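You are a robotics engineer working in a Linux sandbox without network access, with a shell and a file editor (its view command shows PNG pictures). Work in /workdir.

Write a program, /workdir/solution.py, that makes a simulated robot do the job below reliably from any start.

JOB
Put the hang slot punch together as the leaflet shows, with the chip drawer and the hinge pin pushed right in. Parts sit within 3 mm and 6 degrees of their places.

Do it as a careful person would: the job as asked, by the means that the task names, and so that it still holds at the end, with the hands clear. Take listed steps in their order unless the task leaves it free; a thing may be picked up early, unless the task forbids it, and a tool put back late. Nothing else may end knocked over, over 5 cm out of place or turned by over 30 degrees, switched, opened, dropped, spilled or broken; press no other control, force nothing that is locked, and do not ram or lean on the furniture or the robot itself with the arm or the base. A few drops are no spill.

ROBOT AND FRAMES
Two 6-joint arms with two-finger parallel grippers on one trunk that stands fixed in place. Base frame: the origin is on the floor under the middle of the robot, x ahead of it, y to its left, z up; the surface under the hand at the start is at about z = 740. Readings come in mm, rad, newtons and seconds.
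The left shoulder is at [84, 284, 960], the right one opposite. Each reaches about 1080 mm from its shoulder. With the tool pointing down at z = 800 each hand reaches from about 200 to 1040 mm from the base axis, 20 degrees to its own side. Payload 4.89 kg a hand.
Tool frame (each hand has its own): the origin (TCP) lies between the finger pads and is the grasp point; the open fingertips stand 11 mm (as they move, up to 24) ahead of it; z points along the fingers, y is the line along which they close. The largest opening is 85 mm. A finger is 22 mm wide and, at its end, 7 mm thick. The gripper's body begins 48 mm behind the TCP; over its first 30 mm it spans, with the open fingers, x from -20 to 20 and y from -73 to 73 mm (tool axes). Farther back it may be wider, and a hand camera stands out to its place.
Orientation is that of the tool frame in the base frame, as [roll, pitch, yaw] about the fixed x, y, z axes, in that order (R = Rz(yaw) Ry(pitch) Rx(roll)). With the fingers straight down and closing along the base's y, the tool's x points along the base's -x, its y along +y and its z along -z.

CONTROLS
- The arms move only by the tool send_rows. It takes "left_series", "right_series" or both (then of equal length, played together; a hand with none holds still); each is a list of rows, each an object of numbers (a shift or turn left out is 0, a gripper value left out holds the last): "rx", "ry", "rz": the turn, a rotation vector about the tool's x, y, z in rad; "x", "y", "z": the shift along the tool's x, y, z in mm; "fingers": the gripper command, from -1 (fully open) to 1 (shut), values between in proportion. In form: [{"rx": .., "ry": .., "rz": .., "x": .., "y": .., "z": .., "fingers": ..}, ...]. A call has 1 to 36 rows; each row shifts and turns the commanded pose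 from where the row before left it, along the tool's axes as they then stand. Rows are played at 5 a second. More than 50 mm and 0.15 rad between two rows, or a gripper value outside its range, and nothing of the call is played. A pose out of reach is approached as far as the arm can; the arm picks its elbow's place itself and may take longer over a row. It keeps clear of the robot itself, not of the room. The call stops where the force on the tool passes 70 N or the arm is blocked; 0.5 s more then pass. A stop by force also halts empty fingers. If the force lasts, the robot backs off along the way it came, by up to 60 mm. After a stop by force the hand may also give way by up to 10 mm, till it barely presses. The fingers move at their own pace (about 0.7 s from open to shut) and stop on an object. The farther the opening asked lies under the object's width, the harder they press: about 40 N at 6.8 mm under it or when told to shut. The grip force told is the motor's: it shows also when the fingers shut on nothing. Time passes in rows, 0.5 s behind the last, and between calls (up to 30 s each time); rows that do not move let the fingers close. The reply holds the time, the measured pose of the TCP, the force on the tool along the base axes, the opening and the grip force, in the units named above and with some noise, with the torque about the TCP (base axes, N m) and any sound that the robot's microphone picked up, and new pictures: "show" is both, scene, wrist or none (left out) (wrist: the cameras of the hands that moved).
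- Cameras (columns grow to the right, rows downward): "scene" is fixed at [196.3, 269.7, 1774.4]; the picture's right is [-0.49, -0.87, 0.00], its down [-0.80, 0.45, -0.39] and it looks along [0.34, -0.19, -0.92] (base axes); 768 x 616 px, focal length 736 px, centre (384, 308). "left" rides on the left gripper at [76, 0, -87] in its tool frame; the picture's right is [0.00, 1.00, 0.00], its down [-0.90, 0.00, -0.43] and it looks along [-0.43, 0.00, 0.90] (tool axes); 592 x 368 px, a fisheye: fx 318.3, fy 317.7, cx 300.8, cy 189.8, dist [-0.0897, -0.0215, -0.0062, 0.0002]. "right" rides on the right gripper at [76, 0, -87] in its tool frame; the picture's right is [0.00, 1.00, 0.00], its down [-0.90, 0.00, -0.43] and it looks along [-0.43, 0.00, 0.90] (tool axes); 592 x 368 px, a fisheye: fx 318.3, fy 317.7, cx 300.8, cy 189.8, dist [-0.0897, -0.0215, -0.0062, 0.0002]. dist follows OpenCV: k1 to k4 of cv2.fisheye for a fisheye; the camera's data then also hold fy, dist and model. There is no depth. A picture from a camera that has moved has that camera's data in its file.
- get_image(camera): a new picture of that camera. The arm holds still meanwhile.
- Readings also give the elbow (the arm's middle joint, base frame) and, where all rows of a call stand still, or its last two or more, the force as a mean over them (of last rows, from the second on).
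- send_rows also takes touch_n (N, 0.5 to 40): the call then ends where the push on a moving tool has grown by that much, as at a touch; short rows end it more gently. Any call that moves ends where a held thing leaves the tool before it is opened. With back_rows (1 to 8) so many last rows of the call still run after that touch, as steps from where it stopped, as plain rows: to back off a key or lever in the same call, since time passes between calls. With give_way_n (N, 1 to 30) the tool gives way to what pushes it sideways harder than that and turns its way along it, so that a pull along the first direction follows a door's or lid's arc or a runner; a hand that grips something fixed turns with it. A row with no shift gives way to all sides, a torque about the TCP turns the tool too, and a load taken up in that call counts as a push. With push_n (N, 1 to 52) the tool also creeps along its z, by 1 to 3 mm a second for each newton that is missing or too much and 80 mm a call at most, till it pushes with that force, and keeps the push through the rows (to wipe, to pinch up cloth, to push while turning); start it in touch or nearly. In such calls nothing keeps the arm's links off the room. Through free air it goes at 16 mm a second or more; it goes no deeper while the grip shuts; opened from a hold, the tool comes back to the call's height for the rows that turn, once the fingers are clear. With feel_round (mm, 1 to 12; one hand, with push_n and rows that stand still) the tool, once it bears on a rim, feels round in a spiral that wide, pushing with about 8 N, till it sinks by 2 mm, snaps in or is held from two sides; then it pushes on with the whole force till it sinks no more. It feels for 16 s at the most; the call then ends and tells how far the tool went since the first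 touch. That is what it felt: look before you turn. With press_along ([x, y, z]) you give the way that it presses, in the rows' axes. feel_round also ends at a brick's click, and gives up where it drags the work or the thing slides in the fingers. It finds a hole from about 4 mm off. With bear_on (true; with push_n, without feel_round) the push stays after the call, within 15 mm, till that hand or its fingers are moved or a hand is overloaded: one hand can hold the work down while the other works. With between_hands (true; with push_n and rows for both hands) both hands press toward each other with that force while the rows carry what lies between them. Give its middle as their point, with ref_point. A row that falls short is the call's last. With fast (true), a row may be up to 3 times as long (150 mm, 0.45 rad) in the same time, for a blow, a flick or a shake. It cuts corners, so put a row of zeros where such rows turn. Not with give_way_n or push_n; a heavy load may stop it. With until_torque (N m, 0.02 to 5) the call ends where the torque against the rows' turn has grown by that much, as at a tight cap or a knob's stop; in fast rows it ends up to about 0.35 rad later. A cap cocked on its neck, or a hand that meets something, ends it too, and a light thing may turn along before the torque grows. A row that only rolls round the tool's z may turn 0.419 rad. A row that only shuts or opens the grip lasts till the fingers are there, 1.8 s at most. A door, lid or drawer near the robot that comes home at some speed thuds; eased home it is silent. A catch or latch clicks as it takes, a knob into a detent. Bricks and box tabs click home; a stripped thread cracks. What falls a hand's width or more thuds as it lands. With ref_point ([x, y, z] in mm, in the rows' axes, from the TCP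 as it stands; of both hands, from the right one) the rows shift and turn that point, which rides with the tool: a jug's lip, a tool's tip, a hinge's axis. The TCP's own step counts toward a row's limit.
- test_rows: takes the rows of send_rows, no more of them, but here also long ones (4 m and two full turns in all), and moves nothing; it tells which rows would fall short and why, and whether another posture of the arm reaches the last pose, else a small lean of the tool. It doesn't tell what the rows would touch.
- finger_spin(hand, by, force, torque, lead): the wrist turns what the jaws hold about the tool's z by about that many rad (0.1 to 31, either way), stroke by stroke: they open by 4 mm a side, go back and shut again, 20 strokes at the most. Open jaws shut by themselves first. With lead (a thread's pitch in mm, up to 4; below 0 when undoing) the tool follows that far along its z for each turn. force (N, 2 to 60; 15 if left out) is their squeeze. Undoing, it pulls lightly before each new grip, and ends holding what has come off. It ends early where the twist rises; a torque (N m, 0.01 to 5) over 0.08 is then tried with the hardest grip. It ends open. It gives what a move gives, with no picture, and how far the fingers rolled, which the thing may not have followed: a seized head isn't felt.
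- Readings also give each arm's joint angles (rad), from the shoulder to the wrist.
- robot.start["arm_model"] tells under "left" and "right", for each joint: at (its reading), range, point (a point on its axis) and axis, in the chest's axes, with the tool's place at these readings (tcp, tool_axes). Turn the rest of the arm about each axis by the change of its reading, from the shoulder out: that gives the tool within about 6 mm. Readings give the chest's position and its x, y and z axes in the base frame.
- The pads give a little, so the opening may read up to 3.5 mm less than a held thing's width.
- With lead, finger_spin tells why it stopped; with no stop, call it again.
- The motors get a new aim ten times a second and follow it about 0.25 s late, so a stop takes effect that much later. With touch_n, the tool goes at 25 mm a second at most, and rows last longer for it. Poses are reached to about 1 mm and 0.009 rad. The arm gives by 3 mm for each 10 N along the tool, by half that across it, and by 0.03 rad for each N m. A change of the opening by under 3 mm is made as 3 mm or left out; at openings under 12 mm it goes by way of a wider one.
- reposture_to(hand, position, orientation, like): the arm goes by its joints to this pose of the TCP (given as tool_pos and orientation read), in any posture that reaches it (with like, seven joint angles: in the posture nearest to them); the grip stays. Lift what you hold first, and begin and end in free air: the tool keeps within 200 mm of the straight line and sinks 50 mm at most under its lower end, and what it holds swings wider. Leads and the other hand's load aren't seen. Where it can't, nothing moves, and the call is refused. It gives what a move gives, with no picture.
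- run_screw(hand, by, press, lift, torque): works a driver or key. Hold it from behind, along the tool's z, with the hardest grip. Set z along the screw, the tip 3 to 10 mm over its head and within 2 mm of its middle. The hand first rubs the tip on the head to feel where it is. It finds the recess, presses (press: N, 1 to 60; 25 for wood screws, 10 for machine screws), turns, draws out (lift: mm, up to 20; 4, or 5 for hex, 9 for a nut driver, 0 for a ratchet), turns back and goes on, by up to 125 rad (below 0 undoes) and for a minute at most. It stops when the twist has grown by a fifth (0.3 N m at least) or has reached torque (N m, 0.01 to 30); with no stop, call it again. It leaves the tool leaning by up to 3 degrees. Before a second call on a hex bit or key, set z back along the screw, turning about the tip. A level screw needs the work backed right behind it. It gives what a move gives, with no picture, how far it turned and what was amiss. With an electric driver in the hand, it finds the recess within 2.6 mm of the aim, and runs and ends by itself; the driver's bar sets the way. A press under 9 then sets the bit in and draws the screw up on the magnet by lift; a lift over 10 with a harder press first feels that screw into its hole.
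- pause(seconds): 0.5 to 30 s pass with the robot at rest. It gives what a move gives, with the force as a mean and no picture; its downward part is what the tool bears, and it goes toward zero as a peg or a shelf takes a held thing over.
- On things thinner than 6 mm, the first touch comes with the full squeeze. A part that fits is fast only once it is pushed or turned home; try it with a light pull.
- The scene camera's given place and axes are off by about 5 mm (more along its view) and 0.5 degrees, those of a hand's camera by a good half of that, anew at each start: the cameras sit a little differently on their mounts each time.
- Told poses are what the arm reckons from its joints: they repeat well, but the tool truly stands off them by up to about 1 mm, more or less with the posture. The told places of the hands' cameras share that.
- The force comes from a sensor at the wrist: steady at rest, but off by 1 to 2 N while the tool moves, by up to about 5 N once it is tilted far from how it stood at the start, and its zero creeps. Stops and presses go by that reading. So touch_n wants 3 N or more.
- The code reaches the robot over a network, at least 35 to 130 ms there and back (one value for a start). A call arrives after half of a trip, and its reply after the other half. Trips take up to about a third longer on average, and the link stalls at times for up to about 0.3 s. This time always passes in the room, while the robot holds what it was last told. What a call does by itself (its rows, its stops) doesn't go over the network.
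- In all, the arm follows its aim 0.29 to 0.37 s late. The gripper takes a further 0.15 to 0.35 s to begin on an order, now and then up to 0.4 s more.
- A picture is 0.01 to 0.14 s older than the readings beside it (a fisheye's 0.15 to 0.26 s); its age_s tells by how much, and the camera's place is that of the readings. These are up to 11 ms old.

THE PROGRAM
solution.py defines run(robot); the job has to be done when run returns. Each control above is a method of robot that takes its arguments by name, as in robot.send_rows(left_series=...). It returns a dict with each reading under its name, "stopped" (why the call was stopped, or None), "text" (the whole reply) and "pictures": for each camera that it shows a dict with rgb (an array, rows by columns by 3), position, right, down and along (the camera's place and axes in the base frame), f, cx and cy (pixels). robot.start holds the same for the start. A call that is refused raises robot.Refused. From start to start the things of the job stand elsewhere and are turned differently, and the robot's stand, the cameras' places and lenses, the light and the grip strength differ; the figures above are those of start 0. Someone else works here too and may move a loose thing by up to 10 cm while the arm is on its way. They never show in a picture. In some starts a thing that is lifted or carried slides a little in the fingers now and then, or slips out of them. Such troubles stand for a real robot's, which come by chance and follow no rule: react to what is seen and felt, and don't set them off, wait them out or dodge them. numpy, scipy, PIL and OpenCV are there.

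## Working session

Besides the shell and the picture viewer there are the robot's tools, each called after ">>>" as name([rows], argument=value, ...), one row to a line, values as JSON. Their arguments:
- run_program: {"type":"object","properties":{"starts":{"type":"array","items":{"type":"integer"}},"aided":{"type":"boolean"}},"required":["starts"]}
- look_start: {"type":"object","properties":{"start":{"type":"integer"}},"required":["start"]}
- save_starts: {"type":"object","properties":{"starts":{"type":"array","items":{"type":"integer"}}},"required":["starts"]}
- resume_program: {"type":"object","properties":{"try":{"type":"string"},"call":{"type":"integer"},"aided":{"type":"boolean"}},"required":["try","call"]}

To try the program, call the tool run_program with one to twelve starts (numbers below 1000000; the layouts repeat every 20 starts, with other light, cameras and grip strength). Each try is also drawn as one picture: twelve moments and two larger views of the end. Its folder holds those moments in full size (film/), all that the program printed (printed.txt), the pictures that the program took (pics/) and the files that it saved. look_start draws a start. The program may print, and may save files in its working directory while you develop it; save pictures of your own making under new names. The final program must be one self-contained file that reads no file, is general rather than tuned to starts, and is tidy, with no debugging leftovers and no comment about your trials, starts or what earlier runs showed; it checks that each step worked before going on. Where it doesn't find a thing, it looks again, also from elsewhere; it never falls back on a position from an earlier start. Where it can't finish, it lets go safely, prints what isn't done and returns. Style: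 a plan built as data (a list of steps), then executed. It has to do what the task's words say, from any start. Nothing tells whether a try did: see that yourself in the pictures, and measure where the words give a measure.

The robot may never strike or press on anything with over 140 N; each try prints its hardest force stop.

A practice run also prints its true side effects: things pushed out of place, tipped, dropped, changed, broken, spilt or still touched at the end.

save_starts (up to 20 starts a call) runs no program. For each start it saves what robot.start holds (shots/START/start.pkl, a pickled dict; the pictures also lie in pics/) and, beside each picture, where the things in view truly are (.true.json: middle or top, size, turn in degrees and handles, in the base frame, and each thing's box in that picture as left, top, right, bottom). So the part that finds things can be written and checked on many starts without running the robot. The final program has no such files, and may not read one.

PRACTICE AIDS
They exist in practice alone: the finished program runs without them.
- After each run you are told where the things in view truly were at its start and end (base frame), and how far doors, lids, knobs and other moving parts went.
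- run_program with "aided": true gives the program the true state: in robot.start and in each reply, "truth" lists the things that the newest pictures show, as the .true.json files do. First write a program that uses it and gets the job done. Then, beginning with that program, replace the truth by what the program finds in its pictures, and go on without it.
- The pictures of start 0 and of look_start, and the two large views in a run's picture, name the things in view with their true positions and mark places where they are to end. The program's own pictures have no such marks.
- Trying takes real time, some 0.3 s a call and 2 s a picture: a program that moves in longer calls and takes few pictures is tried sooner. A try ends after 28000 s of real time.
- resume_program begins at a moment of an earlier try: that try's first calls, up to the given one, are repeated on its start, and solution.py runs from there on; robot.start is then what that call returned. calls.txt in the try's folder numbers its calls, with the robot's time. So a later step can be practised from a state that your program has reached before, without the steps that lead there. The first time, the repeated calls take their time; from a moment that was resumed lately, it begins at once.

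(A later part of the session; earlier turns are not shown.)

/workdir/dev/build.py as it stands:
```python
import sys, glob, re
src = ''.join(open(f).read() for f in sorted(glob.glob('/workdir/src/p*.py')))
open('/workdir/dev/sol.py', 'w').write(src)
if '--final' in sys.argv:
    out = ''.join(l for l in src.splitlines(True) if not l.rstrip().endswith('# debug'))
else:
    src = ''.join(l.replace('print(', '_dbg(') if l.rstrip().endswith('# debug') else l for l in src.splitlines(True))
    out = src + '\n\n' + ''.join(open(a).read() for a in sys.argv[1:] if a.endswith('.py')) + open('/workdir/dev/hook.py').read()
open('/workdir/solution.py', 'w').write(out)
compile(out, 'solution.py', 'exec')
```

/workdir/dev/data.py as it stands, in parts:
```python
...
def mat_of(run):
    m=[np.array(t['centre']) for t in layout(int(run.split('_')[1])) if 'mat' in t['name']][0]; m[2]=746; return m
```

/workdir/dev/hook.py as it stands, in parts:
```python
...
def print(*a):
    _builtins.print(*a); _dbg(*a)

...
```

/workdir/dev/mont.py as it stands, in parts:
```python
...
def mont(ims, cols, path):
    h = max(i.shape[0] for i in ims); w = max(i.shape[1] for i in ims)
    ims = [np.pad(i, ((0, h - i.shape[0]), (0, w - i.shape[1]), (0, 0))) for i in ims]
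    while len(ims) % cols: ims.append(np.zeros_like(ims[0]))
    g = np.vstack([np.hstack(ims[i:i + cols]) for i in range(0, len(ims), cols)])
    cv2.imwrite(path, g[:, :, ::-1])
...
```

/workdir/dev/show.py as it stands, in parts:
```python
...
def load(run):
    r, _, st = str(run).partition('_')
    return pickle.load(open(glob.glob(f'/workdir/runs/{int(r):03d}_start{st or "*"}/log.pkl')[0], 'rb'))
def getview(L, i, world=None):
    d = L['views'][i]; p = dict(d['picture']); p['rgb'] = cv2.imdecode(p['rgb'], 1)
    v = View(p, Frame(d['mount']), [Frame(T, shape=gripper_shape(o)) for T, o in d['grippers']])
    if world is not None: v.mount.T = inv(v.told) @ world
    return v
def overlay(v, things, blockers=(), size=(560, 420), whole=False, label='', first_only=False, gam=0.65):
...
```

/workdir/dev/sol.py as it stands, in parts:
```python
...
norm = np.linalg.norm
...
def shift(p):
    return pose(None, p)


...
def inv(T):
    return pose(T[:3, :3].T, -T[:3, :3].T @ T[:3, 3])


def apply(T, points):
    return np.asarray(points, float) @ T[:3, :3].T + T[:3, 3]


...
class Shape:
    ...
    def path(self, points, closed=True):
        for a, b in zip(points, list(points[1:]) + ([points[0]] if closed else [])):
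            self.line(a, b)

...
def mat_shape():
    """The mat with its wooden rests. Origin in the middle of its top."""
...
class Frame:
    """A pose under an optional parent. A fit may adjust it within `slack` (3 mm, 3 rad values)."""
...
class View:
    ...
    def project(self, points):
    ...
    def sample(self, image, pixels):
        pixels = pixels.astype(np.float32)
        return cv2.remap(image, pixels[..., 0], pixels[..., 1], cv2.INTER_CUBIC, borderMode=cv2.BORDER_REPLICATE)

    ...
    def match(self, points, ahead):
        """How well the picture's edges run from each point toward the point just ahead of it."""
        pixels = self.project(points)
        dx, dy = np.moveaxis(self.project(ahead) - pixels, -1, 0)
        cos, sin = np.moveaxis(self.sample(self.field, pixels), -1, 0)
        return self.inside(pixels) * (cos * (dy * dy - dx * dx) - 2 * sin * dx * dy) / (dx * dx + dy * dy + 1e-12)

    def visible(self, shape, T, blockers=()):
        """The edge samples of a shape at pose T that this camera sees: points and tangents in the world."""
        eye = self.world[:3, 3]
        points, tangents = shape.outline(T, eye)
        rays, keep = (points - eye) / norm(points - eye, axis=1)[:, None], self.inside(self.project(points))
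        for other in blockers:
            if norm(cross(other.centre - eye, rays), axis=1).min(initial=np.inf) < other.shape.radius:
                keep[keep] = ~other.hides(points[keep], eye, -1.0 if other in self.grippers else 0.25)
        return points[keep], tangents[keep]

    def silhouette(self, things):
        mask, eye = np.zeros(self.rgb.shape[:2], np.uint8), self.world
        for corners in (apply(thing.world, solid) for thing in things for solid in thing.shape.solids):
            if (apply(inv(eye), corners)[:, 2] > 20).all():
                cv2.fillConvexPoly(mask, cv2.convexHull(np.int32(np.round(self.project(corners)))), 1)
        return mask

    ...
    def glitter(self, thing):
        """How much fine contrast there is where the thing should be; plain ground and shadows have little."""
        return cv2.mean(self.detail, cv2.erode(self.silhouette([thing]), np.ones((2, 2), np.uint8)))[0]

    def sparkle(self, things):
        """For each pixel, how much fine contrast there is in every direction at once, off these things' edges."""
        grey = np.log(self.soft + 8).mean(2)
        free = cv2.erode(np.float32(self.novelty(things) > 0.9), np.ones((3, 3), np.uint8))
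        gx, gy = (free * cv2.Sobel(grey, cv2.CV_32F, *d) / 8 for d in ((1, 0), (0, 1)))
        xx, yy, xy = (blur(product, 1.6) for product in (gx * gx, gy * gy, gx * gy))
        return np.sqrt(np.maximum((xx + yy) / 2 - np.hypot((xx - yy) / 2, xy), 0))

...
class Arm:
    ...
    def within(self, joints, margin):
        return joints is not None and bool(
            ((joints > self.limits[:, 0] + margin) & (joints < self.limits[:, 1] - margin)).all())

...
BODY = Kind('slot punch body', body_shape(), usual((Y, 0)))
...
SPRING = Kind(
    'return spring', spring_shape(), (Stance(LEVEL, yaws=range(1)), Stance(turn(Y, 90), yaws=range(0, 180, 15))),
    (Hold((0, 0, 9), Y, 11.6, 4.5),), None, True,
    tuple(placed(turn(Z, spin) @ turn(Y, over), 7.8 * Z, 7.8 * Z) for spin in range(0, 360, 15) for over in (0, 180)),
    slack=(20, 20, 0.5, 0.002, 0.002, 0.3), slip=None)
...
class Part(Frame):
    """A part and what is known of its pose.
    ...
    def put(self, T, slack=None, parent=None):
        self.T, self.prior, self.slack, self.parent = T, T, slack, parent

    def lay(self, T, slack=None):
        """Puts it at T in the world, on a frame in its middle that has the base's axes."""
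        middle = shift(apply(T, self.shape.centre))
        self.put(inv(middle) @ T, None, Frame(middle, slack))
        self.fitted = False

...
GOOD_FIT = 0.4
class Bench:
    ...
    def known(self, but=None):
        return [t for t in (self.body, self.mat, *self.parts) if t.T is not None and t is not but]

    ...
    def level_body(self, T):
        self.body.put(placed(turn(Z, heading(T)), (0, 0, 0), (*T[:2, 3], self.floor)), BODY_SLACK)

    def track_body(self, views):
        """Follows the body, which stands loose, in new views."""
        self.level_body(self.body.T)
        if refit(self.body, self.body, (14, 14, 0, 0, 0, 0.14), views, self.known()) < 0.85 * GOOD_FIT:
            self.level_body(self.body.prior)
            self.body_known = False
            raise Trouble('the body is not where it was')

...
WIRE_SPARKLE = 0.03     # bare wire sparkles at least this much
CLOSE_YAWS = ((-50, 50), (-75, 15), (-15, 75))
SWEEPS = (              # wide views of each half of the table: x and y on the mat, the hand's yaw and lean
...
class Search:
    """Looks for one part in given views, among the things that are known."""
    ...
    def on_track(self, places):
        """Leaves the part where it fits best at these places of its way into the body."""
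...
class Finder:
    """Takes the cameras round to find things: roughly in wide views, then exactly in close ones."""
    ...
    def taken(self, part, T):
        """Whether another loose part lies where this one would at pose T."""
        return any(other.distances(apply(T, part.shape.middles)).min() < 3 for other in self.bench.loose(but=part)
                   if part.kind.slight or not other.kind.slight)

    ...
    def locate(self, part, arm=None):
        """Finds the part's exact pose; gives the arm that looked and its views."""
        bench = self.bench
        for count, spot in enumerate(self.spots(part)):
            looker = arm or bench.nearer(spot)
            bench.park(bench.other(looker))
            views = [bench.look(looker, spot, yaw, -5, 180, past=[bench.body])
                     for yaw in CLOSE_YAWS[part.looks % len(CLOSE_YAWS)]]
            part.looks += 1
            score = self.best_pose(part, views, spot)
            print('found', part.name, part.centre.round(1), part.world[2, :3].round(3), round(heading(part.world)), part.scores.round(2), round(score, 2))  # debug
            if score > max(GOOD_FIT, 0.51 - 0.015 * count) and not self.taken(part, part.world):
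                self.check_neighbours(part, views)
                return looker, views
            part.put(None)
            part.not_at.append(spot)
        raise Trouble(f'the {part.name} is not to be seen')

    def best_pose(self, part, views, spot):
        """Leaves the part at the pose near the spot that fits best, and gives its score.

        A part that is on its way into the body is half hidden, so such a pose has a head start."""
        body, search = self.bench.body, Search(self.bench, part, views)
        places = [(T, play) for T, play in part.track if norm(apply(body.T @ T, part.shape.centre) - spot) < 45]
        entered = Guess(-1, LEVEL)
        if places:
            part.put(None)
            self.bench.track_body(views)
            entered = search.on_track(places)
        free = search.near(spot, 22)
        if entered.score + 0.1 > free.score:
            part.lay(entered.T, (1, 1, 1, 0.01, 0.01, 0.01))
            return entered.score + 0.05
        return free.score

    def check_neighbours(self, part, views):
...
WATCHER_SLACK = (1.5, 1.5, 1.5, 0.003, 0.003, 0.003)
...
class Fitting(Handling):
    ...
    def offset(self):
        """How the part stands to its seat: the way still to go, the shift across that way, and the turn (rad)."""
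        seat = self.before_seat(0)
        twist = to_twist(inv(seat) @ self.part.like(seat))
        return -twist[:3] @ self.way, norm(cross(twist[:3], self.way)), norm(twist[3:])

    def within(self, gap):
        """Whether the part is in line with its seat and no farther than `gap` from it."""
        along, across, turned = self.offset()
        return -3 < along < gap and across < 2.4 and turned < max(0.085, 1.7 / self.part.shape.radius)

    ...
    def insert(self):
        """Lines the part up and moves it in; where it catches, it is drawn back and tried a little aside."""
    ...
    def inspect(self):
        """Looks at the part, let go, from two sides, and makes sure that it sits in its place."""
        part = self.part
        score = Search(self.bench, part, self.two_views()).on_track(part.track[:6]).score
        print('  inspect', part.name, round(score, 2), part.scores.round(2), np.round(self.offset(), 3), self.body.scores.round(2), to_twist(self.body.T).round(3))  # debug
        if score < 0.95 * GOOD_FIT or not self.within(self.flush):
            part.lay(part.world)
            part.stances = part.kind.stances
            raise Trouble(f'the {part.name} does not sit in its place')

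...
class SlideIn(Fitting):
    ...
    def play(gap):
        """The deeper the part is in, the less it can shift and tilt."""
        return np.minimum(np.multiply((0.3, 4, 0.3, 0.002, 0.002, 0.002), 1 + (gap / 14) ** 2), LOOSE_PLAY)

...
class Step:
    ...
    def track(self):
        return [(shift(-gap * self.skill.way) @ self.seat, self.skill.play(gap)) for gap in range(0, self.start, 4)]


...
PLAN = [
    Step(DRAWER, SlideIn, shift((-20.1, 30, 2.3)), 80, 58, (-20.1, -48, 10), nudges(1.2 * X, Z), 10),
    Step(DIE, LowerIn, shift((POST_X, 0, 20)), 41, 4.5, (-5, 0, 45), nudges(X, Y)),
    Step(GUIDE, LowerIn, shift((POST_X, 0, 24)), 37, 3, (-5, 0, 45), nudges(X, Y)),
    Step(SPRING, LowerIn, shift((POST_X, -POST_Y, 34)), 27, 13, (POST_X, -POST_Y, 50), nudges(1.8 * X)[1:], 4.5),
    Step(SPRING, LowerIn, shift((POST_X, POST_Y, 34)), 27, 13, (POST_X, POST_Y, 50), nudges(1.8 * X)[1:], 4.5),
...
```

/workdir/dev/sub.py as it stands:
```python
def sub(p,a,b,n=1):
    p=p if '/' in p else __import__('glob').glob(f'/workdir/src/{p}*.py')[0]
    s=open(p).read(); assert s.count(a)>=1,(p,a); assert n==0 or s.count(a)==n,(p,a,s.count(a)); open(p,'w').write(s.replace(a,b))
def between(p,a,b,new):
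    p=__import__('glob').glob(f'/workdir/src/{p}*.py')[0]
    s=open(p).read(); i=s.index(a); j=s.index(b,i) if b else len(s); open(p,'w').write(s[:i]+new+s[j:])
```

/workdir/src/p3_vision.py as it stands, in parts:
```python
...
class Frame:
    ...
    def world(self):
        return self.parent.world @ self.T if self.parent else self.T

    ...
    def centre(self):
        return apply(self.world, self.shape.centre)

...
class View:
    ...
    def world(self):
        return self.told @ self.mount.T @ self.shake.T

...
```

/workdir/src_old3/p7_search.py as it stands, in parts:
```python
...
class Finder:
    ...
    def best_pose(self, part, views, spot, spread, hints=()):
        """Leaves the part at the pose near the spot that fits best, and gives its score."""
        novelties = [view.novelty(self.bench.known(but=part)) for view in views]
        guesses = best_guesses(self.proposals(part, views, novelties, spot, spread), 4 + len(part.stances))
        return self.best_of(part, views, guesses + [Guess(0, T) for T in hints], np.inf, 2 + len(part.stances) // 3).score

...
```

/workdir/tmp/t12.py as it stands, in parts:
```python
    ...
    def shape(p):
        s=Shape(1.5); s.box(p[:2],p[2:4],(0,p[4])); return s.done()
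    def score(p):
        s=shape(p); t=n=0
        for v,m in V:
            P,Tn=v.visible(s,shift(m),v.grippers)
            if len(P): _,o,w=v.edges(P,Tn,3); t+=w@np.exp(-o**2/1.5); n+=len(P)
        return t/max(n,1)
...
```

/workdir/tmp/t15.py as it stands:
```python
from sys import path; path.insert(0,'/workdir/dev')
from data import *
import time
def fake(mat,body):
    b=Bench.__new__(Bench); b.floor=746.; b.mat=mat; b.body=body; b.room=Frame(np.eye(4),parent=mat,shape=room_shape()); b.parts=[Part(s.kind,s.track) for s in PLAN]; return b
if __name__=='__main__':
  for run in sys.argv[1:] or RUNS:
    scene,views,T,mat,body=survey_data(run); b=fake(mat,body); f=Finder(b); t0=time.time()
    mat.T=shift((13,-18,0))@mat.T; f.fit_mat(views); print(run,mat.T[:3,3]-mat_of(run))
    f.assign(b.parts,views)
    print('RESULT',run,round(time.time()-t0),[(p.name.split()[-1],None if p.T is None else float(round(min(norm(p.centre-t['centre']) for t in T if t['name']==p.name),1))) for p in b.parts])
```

```bash
cd /workdir && export OMP_NUM_THREADS=1 OPENBLAS_NUM_THREADS=1 && cat > tmp/t35.py <<'E'
"""on_track: present / absent"""
from sys import path, argv; path.insert(0,'/workdir/dev')
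from data import *
import sol, re; sol.print=lambda *a:0
from t15 import fake
def cases(run):
    r,st=run.split('_'); L=load(run); k=-1
    for line in open(f'/workdir/runs/{int(r):03d}_start{st}/debug.txt'):
        m=re.match(r'\[(\d+)\]\s+inspect (\D+) ',line)
        if m:
            k+=1; call=int(m[1]); idx=[i for i,v in enumerate(L['views']) if call-1<=v['call']<=call][-2:]
            B=[f for f in L['fits'] if [i for i,_ in f['views']]==idx and 'body' in f['things'][0][0]][0]['things'][0][1]
            yield L,idx,B,m[2].strip(),min(k,7)
def stats(s,p):
    out=[]
    for v,nov in zip(s.views,s.novelties):
        pts,_=v.visible(p.shape,p.world,s.known+v.grippers)
        fresh=(v.sample(nov,v.project(pts)[None])>0.9).mean() if len(pts) else 0
        m=cv2.erode(v.silhouette([p]),np.ones((2,2),np.uint8))
        out.append(f'{len(pts)}/{fresh:.2f}/{v.glitter(p):.3f}/{cv2.mean(v.sparkle(s.known),m)[0]:.3f}')
    return ' '.join(out)
if __name__=='__main__':
  for run in argv[1:]:
    for L,idx,B,name,k in cases(run):
        for absent in (0,1,2):
            j=next(i for i,s in enumerate(PLAN) if s.kind.name==name and (i==k or s.kind is not SPRING))
            if absent: j=k+absent
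            if j>7 or (absent==2 and j!=4): continue
            body=Part(BODY); body.put(B); b=fake(Frame(shift(mat_of(run)),shape=mat_shape()),body); b.level_body(B)
            for i,(s,p) in enumerate(zip(PLAN,b.parts)):
                if i<=k and i!=j: p.put(s.seat,None,body); p.fitted=True
            views=[getview(L,i) for i in idx]; views[0].shake.slack=None; views[1].shake.slack=WATCHER_SLACK
            b.track_body(views); p=b.parts[j]; s=Search(b,p,views); t0=time.time()
            g=s.on_track(p.track[:6]); F=PLAN[j].skill(b,None,PLAN[j],p)
            print(run,'ABSENT' if absent else 'there ',p.name.split()[-1].ljust(6),round(g.score,2),p.scores.round(2),np.round(F.offset(),3),F.within(F.flush),stats(s,p) if p.kind.slight or absent else '',flush=True)
E
(python3 tmp/t35.py 10_20 10_23 > tmp/a.txt &  python3 tmp/t35.py 10_27 10_36 > tmp/b.txt; wait); cat tmp/a.txt tmp/b.txt | sort -k3,3 -k2,2 -s
```

```text
10_20 there  block  0.76 [0.21 0.12] [-0.185  0.343  0.012] True 
10_23 there  block  0.78 [0.26 0.11] [-0.259  0.233  0.006] True 
10_27 there  block  0.7 [0.24 0.1 ] [-0.105  0.405  0.007] True 
10_36 there  block  0.69 [0.21 0.12] [0.011 0.429 0.011] True 
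10_20 there  drawer 0.72 [0.14 0.19] [0.64  0.27  0.001] True 
10_20 there  drawer 0.56 [0.13 0.15] [1.534 0.35  0.002] False 
10_23 there  drawer 0.73 [0.13 0.14] [0.584 0.359 0.001] True 
10_27 there  drawer 0.66 [0.14 0.15] [0.708 0.202 0.001] True 
10_27 there  drawer 0.5 [0.15 0.14] [0.177 0.156 0.001] True 
10_27 there  drawer 0.54 [0.1  0.21] [0.66  0.326 0.001] True 
10_36 there  drawer 0.64 [0.11 0.15] [0.679 0.145 0.   ] True 
10_36 there  drawer 0.56 [0.13 0.14] [0.047 0.195 0.001] True 
10_20 there  head   0.71 [0.28 0.32] [-0.093  0.247  0.015] True 
10_23 there  head   0.75 [0.21 0.41] [-0.134  0.134  0.006] True 
10_27 there  head   0.75 [0.23 0.38] [-0.133  0.359  0.023] True 
10_36 there  head   0.74 [0.29 0.37] [-0.282  0.332  0.021] True 
10_20 there  lever  0.78 [0.28 0.19] [-1.093  0.035  0.006] True 
10_23 there  lever  0.74 [0.13 0.1 ] [-0.546  0.137  0.011] True 
10_27 there  lever  0.78 [0.34 0.2 ] [-0.337  0.272  0.011] True 
10_36 there  lever  0.72 [0.19 0.19] [-0.805  0.273  0.004] True 
10_20 there  pin    0.6 [0.07 0.24] [0.112 0.434 0.   ] True 56/0.71/0.039/0.005 40/0.47/0.042/0.006
10_23 there  pin    0.72 [0.12 0.26] [0.288 0.339 0.   ] True 57/0.74/0.044/0.006 30/0.70/0.044/0.006
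10_27 there  pin    0.68 [0.14 0.22] [0.284 0.321 0.   ] True 56/0.75/0.043/0.010 31/0.45/0.047/0.006
10_36 there  pin    0.5 [0.08 0.29] [-0.245  0.338  0.   ] True 56/0.73/0.037/0.005 38/0.58/0.036/0.004
10_20 there  plate  0.75 [0.13 0.19] [-0.558  0.144  0.018] True 
10_23 there  plate  0.75 [0.17 0.15] [-0.41   0.15   0.016] True 
10_27 there  plate  0.76 [0.15 0.11] [-0.669  0.121  0.021] True 
10_36 there  plate  0.78 [0.12 0.25] [-0.86   0.554  0.037] True 
10_20 there  spring 0.56 [0.16 0.53] [0.434 0.51  0.019] True 87/0.74/0.065/0.013 87/0.40/0.048/0.002
10_20 there  spring 0.5 [0.13 0.17] [0.542 0.567 0.02 ] True 89/0.75/0.067/0.014 88/0.32/0.073/0.002
10_23 there  spring 0.52 [0.19 0.41] [0.383 0.195 0.009] True 87/0.78/0.075/0.012 87/0.41/0.052/0.004
10_23 there  spring 0.54 [0.15 0.28] [0.148 0.441 0.009] True 85/0.79/0.069/0.011 87/0.26/0.062/0.004
10_27 there  spring 0.48 [0.22 0.1 ] [0.782 0.491 0.052] True 91/0.85/0.073/0.024 87/0.39/0.060/0.001
10_27 there  spring 0.5 [0.2 0.2] [0.464 1.21  0.065] True 88/0.76/0.074/0.012 86/0.34/0.050/0.003
10_36 there  spring 0.4 [0.16 0.28] [-1.089  0.906  0.051] True 69/0.71/0.053/0.007 69/0.43/0.060/0.001
10_36 there  spring 0.48 [0.12 0.2 ] [0.833 0.464 0.05 ] True 87/0.77/0.051/0.009 87/0.38/0.050/0.003
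10_20 ABSENT block  0.17 [0.22 0.21] [-0.483  0.178  0.026] True 190/0.78/0.039/0.008 182/0.53/0.050/0.001
10_23 ABSENT block  0.17 [0.14 0.2 ] [-1.185  0.121  0.023] True 191/0.51/0.035/0.006 219/0.47/0.064/0.002
10_27 ABSENT block  0.18 [0.21 0.21] [0.537 0.614 0.063] True 189/0.80/0.044/0.009 168/0.56/0.051/0.003
10_36 ABSENT block  0.15 [0.18 0.2 ] [-0.487  0.68   0.06 ] True 189/0.70/0.037/0.005 174/0.51/0.045/0.002
10_20 ABSENT head   0.26 [0.27 0.24] [-0.519  0.213  0.041] True 183/0.73/0.034/0.005 220/0.49/0.040/0.003
10_23 ABSENT head   0.23 [0.25 0.21] [-1.101  0.64   0.053] True 186/0.71/0.036/0.005 213/0.39/0.062/0.005
10_27 ABSENT head   0.26 [0.29 0.16] [0.172 0.686 0.02 ] True 190/0.65/0.039/0.005 220/0.46/0.035/0.004
10_36 ABSENT head   0.19 [0.24 0.15] [-1.227  0.724  0.033] True 189/0.70/0.030/0.004 225/0.43/0.034/0.003
10_20 ABSENT lever  0.19 [0.15 0.35] [0.873 0.943 0.024] True 195/0.63/0.025/0.003 213/0.55/0.035/0.001
10_23 ABSENT lever  0.26 [0.29 0.3 ] [-0.623  1.36   0.009] True 194/0.64/0.030/0.003 227/0.58/0.033/0.002
10_27 ABSENT lever  0.19 [0.18 0.2 ] [0.075 0.669 0.018] True 197/0.59/0.034/0.005 232/0.58/0.047/0.002
10_36 ABSENT lever  0.19 [0.17 0.29] [0.474 0.246 0.024] True 200/0.54/0.027/0.002 233/0.53/0.028/0.002
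10_20 ABSENT pin    0.04 [0.21 0.  ] [-0.408  0.001  0.   ] True 29/0.86/0.014/0.003 8/0.00/0.078/0.001
10_23 ABSENT pin    0.09 [0.16 0.1 ] [-0.18   0.041  0.   ] True 5/0.40/0.025/0.003 24/0.46/0.059/0.001
10_27 ABSENT pin    0.09 [0.27 0.  ] [-0.402  0.007  0.   ] True 6/0.67/0.030/0.006 8/0.00/0.084/0.001
10_36 ABSENT pin    0.13 [0.01 0.01] [-0.59   0.106  0.   ] True 8/0.50/0.024/0.003 15/0.00/0.064/0.001
10_20 ABSENT plate  0.16 [0.23 0.22] [18.429  1.954  0.037] False 188/0.40/0.034/0.003 213/0.62/0.023/0.002
10_23 ABSENT plate  0.16 [0.24 0.17] [15.418  1.159  0.028] False 205/0.67/0.039/0.004 216/0.57/0.023/0.003
10_27 ABSENT plate  0.15 [0.21 0.21] [18.624  1.791  0.041] False 191/0.47/0.032/0.005 214/0.62/0.023/0.003
10_36 ABSENT plate  0.16 [0.24 0.21] [19.469  1.514  0.031] False 192/0.46/0.031/0.003 214/0.64/0.018/0.002
10_20 ABSENT spring 0.06 [0.11 0.  ] [1.753 1.756 0.052] True 84/0.76/0.023/0.004 62/0.24/0.034/0.001
10_20 ABSENT spring 0.04 [0.07 0.  ] [0.362 0.68  0.017] True 85/0.78/0.025/0.004 0/0.00/0.036/0.000
10_20 ABSENT spring 0.1 [0.2  0.15] [1.25  2.056 0.084] True 85/0.74/0.034/0.006 58/0.40/0.043/0.001
10_23 ABSENT spring 0.1 [0.08 0.  ] [1.487 1.647 0.057] True 85/0.75/0.028/0.004 49/0.29/0.054/0.000
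10_23 ABSENT spring 0.04 [0.12 0.  ] [2.195 1.491 0.023] True 86/0.77/0.030/0.005 0/0.00/0.023/0.000
10_23 ABSENT spring 0.13 [0.16 0.17] [2.278 1.17  0.024] True 85/0.72/0.035/0.005 56/0.38/0.042/0.001
10_27 ABSENT spring 0.07 [0.16 0.  ] [2.477 1.62  0.012] True 86/0.72/0.019/0.004 34/0.29/0.060/0.000
10_27 ABSENT spring 0.04 [0.12 0.  ] [-0.64   0.555  0.04 ] True 75/0.69/0.028/0.004 0/0.00/0.046/0.000
10_27 ABSENT spring 0.08 [0.2  0.31] [1.735 1.227 0.059] True 89/0.79/0.040/0.008 86/0.58/0.050/0.002
10_36 ABSENT spring 0.06 [0.15 0.11] [2.254 1.22  0.023] True 86/0.66/0.025/0.002 70/0.27/0.038/0.000
10_36 ABSENT spring 0.05 [0.12 0.  ] [1.102 1.095 0.02 ] True 85/0.69/0.028/0.002 0/0.00/0.039/0.000
10_36 ABSENT spring 0.08 [0.16 0.06] [-3.607  1.912  0.042] False 62/0.58/0.025/0.004 24/0.08/0.021/0.001
```

```bash
cd /workdir && export OMP_NUM_THREADS=1 OPENBLAS_NUM_THREADS=1 && python3 - <<'E'
import sys; sys.path.insert(0,'/workdir/dev')
from sub import *
sub('p8',"(0.3, 4, 0.3, 0.002, 0.002, 0.002)","(0.4, 4, 1, 0.002, 0.002, 0.002)")
sub('p8',"if score < 0.95 * GOOD_FIT or not","if score + HEAD_START < SURE_FIT or not")
sub('p7',"CLOSE_YAWS =","SURE_FIT = 0.51         # a close look that scores this much has found the part\nHEAD_START = 0.18       # for a part in the body, which hides much of it\nCLOSE_YAWS =")
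sub('p7',"max(GOOD_FIT, 0.51 - 0.015 * count)","max(GOOD_FIT, SURE_FIT - 0.015 * count)")
between('p7','''        """Leaves the part at the pose near the spot that fits best, and gives its score.

        A part''','''        body, search''','''        """Leaves the part at the pose near the spot that fits best, and gives its score."""
''')
sub('p7','''        if entered.score + 0.1 > free.score:
            part.lay(entered.T, (1, 1, 1, 0.01, 0.01, 0.01))
            return entered.score + 0.05
        return free.score
''','''        if entered.score + HEAD_START > free.score:
            part.lay(entered.T, (1, 1, 1, 0.01, 0.01, 0.01))
        return max(entered.score + HEAD_START, free.score)
''')
E
python3 dev/build.py; cat > tmp/t36.py <<'E'
"""close stage on run 010 close-ups"""
from sys import path, argv; path.insert(0,'/workdir/dev')
from data import *
import sol, re; sol.print=lambda *a:0
from t15 import fake
from t35 import stats
def cases(run):
    r,st=run.split('_'); L=load(run)
    for line in open(f'/workdir/runs/{int(r):03d}_start{st}/debug.txt'):
        m=re.match(r'\[(\d+)\] found (\D+) \[(.*?)\].* (\S+)$',line)
        if m:
            call=int(m[1]); idx=[i for i,v in enumerate(L['views']) if v['call']<=call][-2:]
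            F=[f for f in L['fits'] if [i for i,_ in f['views']]==idx and f['things'][0][0]==m[2]][0]
            yield L,idx,F,m[2],np.array(m[3].split(),float),float(m[4]),call
def setup(L,idx,F,name):
    body=Part(BODY); body.put(next(T for n,T in F['blockers'] if 'body' in n)); b=fake(Frame(next(T for n,T in F['blockers'] if n=='mat'),shape=mat_shape()),body)
    for n,T in F['blockers']:
        for p in b.parts:
            if p.name==n and p.T is None:
                if min(norm(apply(body.T@s.seat,p.shape.centre)-apply(T,p.shape.centre)) for s in PLAN if s.kind is p.kind)<6: p.put(inv(body.T)@T,None,body); p.fitted=True
                else: p.lay(T)
                break
    p=next(p for p in b.parts if p.name==name and p.T is None)
    truth=[t for i in idx for t in L['views'][i]['truth']]
    return b,p,[getview(L,i) for i in idx],truth
if __name__=='__main__':
  rng=np.random.default_rng(0)
  for run in argv[1:]:
    for L,idx,F,name,c,old,call in cases(run):
        if run=='10_23' and call>330: break
        b,p,views,truth=setup(L,idx,F,name); f=Finder(b); t0=time.time()
        try: sc=f.best_pose(p,views,c+np.r_[rng.uniform(-5,5,2),0])
        except Trouble as e: print(run,call,e); continue
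        d=min([norm(p.centre-t['centre']) for t in truth if t['name']==name],default=99)
        print(run,call,'TRUE ' if d<5 else 'false',name.split()[-1],'old',old,'new',round(sc,2),'d',round(d,1),f.taken(p,p.world),stats(Search(b,p,views),p) if p.kind.slight else '',round(time.time()-t0,1),flush=True)
E
(python3 tmp/t36.py 10_20 10_23 10_27 > tmp/a.txt &  python3 tmp/t36.py 10_36 > tmp/b.txt; wait); cat tmp/a.txt tmp/b.txt | sort -k4,4 -k3,3 -s
```

```text
10_20 115 TRUE  block old 0.72 new 0.72 d 1.2 False  0.7
10_23 143 TRUE  block old 0.73 new 0.73 d 0.8 False  0.6
10_27 107 TRUE  block old 0.77 new 0.77 d 1.1 False  0.6
10_36 192 TRUE  block old 0.66 new 0.66 d 1.1 False  0.7
10_20 44 TRUE  drawer old 0.85 new 0.85 d 0.8 False  0.7
10_20 304 TRUE  drawer old 0.52 new 0.55 d 1.5 False  2.4
10_20 310 TRUE  drawer old 0.8 new 0.75 d 2.2 False  2.9
10_23 44 TRUE  drawer old 0.84 new 0.84 d 1.9 False  1.0
10_27 40 TRUE  drawer old 0.86 new 0.86 d 0.8 False  0.7
10_27 351 TRUE  drawer old 0.55 new 0.52 d 1.2 False  1.8
10_27 359 TRUE  drawer old 0.59 new 0.75 d 0.9 False  1.7
10_27 402 TRUE  drawer old 0.83 new 0.83 d 0.4 False  0.7
10_36 118 TRUE  drawer old 0.81 new 0.81 d 1.0 False  0.9
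10_36 465 TRUE  drawer old 0.41 new 0.47 d 0.9 False  1.7
10_36 473 TRUE  drawer old 0.67 new 0.5 d 2.8 False  2.0
10_20 198 TRUE  head old 0.68 new 0.68 d 1.6 False  0.5
10_23 225 TRUE  head old 0.66 new 0.66 d 1.3 False  0.7
10_27 229 TRUE  head old 0.56 new 0.56 d 2.0 False  0.7
10_36 364 TRUE  head old 0.56 new 0.56 d 1.8 False  0.6
10_20 225 TRUE  lever old 0.74 new 0.74 d 0.7 False  0.7
10_23 253 TRUE  lever old 0.7 new 0.7 d 2.0 False  0.6
10_27 256 TRUE  lever old 0.69 new 0.69 d 0.9 False  0.5
10_27 274 TRUE  lever old 0.45 new 0.48 d 1.7 False  0.7
10_27 278 TRUE  lever old 0.51 new 0.51 d 0.5 False  0.7
10_36 102 TRUE  lever old 0.62 new 0.62 d 1.0 False  0.8
10_36 392 TRUE  lever old 0.67 new 0.67 d 0.8 False  0.6
10_20 256 TRUE  pin old 0.69 new 0.69 d 1.1 False 161/1.00/0.093/0.023 155/1.00/0.045/0.015 0.8
10_23 321 TRUE  pin old 0.53 new 0.68 d 2.0 False 31/0.65/0.033/0.004 45/0.58/0.031/0.007 1.6
10_27 304 TRUE  pin old 0.66 new 0.67 d 0.3 False 162/0.98/0.097/0.020 154/0.97/0.053/0.014 0.6
10_36 418 TRUE  pin old 0.65 new 0.53 d 3.0 False 161/0.93/0.058/0.014 158/1.00/0.075/0.012 0.6
10_20 86 TRUE  plate old 0.67 new 0.67 d 1.0 False  0.8
10_23 85 TRUE  plate old 0.66 new 0.66 d 0.3 False  0.7
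10_23 104 TRUE  plate old 0.73 new 0.46 d 3.1 False  0.6
10_23 116 TRUE  plate old 0.77 new 0.77 d 0.9 False  0.7
10_27 82 TRUE  plate old 0.7 new 0.7 d 0.9 False  0.6
10_36 162 TRUE  plate old 0.61 new 0.57 d 2.0 False  0.9
10_20 142 TRUE  spring old 0.7 new 0.7 d 0.8 False 92/1.00/0.071/0.032 93/1.00/0.074/0.034 0.4
10_20 169 TRUE  spring old 0.64 new 0.64 d 0.8 False 93/1.00/0.070/0.035 92/1.00/0.069/0.029 0.4
10_23 171 TRUE  spring old 0.63 new 0.63 d 0.4 False 92/1.00/0.083/0.039 93/0.89/0.073/0.032 0.4
10_23 198 TRUE  spring old 0.59 new 0.58 d 0.7 False 92/0.99/0.100/0.039 92/0.99/0.071/0.031 0.5
10_27 178 TRUE  spring old 0.44 new 0.49 d 1.2 False 14/0.14/0.041/0.005 92/1.00/0.088/0.041 0.4
10_27 204 TRUE  spring old 0.63 new 0.6 d 1.1 False 93/1.00/0.066/0.037 93/1.00/0.082/0.035 0.4
10_36 83 TRUE  spring old 0.34 new 0.4 d 2.0 False 93/1.00/0.071/0.034 92/1.00/0.061/0.028 0.5
10_36 288 TRUE  spring old 0.65 new 0.65 d 1.6 False 92/1.00/0.065/0.025 93/1.00/0.068/0.034 0.6
10_36 316 TRUE  spring old 0.52 new 0.52 d 1.2 False 93/1.00/0.068/0.030 92/1.00/0.058/0.026 0.4
10_36 335 TRUE  spring old 0.66 new 0.66 d 1.4 False 93/1.00/0.080/0.033 92/1.00/0.067/0.030 0.4
10_23 280 false pin old 0.71 new 0.41 d 13.2 False 157/1.00/0.063/0.013 155/1.00/0.066/0.014 0.6
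10_27 134 false spring old 0.06 new 0.06 d 57.3 False 92/1.00/0.010/0.005 90/1.00/0.011/0.003 0.2
10_27 143 false spring old 0.22 new 0.15 d 78.2 False 83/0.49/0.038/0.003 92/0.76/0.045/0.007 0.3
10_27 148 false spring old 0.08 new 0.32 d 309.4 True 17/0.71/0.095/0.009 18/0.72/0.049/0.004 0.4
10_27 153 false spring old 0.45 new 0.38 d 103.3 False 89/0.74/0.081/0.024 88/0.66/0.093/0.020 0.9
10_27 158 false spring old 0.35 new 0.36 d 116.5 False 76/0.36/0.040/0.001 87/0.16/0.058/0.005 0.5
10_27 163 false spring old 0.33 new 0.31 d 66.3 False 92/0.39/0.044/0.009 68/0.40/0.033/0.003 0.4
10_27 169 false spring old 0.13 new 0.31 d 95.4 False 90/0.66/0.065/0.006 90/0.57/0.043/0.003 1.0
10_27 174 false spring old 0.26 new 0.15 d 103.2 False 94/0.87/0.025/0.005 82/0.70/0.027/0.004 0.3
10_36 40 false spring old 0.07 new 0.05 d 369.0 False 82/0.96/0.014/0.006 43/0.84/0.014/0.003 0.3
10_36 48 false spring old 0.14 new 0.27 d 416.5 True 69/0.55/0.062/0.001 21/0.00/0.068/0.003 0.3
10_36 52 false spring old 0.39 new 0.36 d 415.9 True 19/0.11/0.056/0.003 14/0.00/0.041/0.003 0.5
10_36 56 false spring old 0.45 new 0.46 d 480.1 True 21/0.00/0.041/0.001 24/0.00/0.028/0.001 0.6
10_36 61 false spring old 0.16 new 0.07 d 224.3 False 89/1.00/0.025/0.009 74/0.92/0.022/0.004 0.4
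10_36 88 false spring old 0.67 new 0.12 d 431.9 False 60/0.42/0.026/0.003 60/0.60/0.030/0.003 0.3
10_36 222 false spring old 0.11 new 0.19 d 409.1 False 67/0.51/0.044/0.002 40/0.38/0.054/0.001 0.2
10_36 230 false spring old 0.23 new 0.66 d 617.1 True 55/0.16/0.069/0.002 58/0.03/0.062/0.003 0.5
10_36 234 false spring old 0.51 new 0.3 d 254.5 False 84/0.54/0.039/0.003 86/0.00/0.036/0.000 0.8
10_36 238 false spring old 0.21 new 0.32 d 267.6 False 66/0.27/0.035/0.001 60/0.08/0.067/0.005 1.2
10_36 247 false spring old 0.16 new 0.28 d 149.6 False 93/0.88/0.039/0.006 83/1.00/0.033/0.006 0.4
10_36 252 false spring old 0.38 new 0.33 d 264.0 False 93/0.68/0.073/0.013 87/0.67/0.115/0.027 1.1
10_36 257 false spring old 0.25 new 0.24 d 255.9 False 84/0.68/0.054/0.003 85/0.41/0.027/0.003 0.9
10_36 262 false spring old 0.13 new 0.28 d 254.1 False 74/0.80/0.025/0.004 80/0.61/0.029/0.003 0.6
10_36 267 false spring old 0.11 new 0.24 d 256.1 False 86/0.65/0.053/0.003 86/0.65/0.028/0.003 0.9
10_36 272 false spring old 0.14 new 0.11 d 290.0 False 45/0.60/0.023/0.003 71/0.58/0.024/0.003 0.3
10_36 277 false spring old 0.15 new 0.21 d 150.8 False 73/1.00/0.051/0.007 93/1.00/0.045/0.006 0.2
10_36 282 false spring old 0.05 new 0.12 d 551.3 True 45/0.56/0.014/0.003 45/0.49/0.011/0.004 0.4
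```

```bash
cd /workdir && export OMP_NUM_THREADS=1 OPENBLAS_NUM_THREADS=1 && cat > tmp/t37.py <<'E'
from t36 import *
import builtins
sol.print=builtins.print
ims=[]; rng=np.random.default_rng(0)
for a in argv[1:]:
    run,want=a.split(':')
    for L,idx,F,name,c,old,call in cases(run):
        if call!=int(want): continue
        best=None
        for k in range(4):
            b,p,views,truth=setup(L,idx,F,name); f=Finder(b)
            sc=f.best_pose(p,views,c+np.r_[rng.uniform(-5,5,2),0]); print(a,round(sc,2),p.centre.round(1),p.world[2,:3].round(2))
            if best is None or sc<best[0]: best=(sc,[overlay(v,[p],b.known(but=p),size=(400,300),label=f'{a} {sc:.2f}') for v in views])
        ims+=best[1]
mont(ims,4,'/workdir/tmp/m.png')
E
cd tmp && python3 t37.py 10_23:280 10_36:418 10_36:83 10_36:473 10_20:304 10_36:230 | cut -c1-150
```

```text
10_23:280 0.71 [ 549.1 -320.8  752.1] [ 0.08 -0.04  1.  ]
10_23:280 0.71 [ 549.1 -320.8  752.1] [ 0.04 -0.04  1.  ]
10_23:280 0.4 [ 535.8 -319.5  749.4] [-0.03 -0.05  1.  ]
10_23:280 0.71 [ 549.1 -320.8  752.2] [-0.15 -0.04  0.99]
10_36:418 0.65 [ 452.7 -389.7  751.2] [-0.03 -0.05  1.  ]
10_36:418 0.65 [ 452.7 -389.7  751.2] [-0.11 -0.05  0.99]
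10_36:418 0.65 [ 452.6 -389.7  751.3] [-0.32 -0.05  0.95]
10_36:418 0.65 [ 452.7 -389.7  751.2] [-0.09 -0.05  0.99]
10_36:83 0.37 [418.2 210.5 752.6] [ 0. -0.  1.]
10_36:83 0.65 [417.7 209.2 753. ] [0. 0. 1.]
10_36:83 0.38 [418.3 210.5 752.7] [ 0. -0.  1.]
10_36:83 0.43 [418.3 209.4 753.2] [0. 0. 1.]
  track chip drawer [ 0.32  0.18  0.12  0.05  0.09  0.03  0.02 -0.    0.01 -0.01 -0.01  0.01] [ 0.222 -0.362  1.334 -0.     0.     0.   ]
10_36:473 0.5 [555.5  -9.8 758.8] [ 0. -0.  1.]
  track chip drawer [ 0.32  0.18  0.12  0.05  0.09  0.03  0.02 -0.    0.01 -0.01 -0.01] [ 0.222 -0.362  1.334 -0.     0.     0.   ]
10_36:473 0.5 [555.5  -9.8 758.8] [ 0. -0.  1.]
  track chip drawer [ 0.32  0.18  0.12  0.05  0.09  0.03  0.02 -0.    0.01 -0.01 -0.01  0.01] [ 0.222 -0.362  1.334 -0.     0.     0.   ]
10_36:473 0.5 [555.5  -9.8 758.8] [ 0. -0.  1.]
  track chip drawer [ 0.32  0.18  0.12  0.05  0.09  0.03  0.02 -0.    0.01 -0.01 -0.01  0.01] [ 0.222 -0.362  1.334 -0.     0.     0.   ]
10_36:473 0.5 [555.5  -9.8 758.8] [ 0. -0.  1.]
  track chip drawer [0.37 0.13 0.03 0.   0.06 0.03 0.07 0.05 0.04 0.06] [-0.071 -0.089 -0.818 -0.    -0.    -0.   ]
10_20:304 0.55 [555.6  90.4 756.1] [-0. -0.  1.]
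  track chip drawer [0.37 0.13 0.03 0.   0.06 0.03 0.07 0.05 0.04 0.06 0.05] [-0.071 -0.089 -0.818 -0.    -0.    -0.   ]
10_20:304 0.55 [555.6  90.4 756.1] [-0. -0.  1.]
  track chip drawer [0.37 0.13 0.03 0.   0.06 0.03 0.07 0.05 0.04 0.06] [-0.071 -0.089 -0.818 -0.    -0.    -0.   ]
10_20:304 0.55 [555.6  90.4 756.1] [-0. -0.  1.]
  track chip drawer [0.37 0.13 0.03 0.   0.06 0.03 0.07 0.05 0.04 0.06 0.05] [-0.071 -0.089 -0.818 -0.    -0.    -0.   ]
10_20:304 0.55 [555.6  90.4 756.1] [-0. -0.  1.]
10_36:230 0.66 [ 489.3 -402.9  751.1] [-1.  0. -0.]
10_36:230 0.64 [ 489.2 -402.9  751.1] [-1.  0. -0.]
10_36:230 0.66 [ 489.3 -402.9  751.1] [-1.  0. -0.]
10_36:230 0.65 [ 489.3 -402.9  751.1] [-1.  0. -0.]
```

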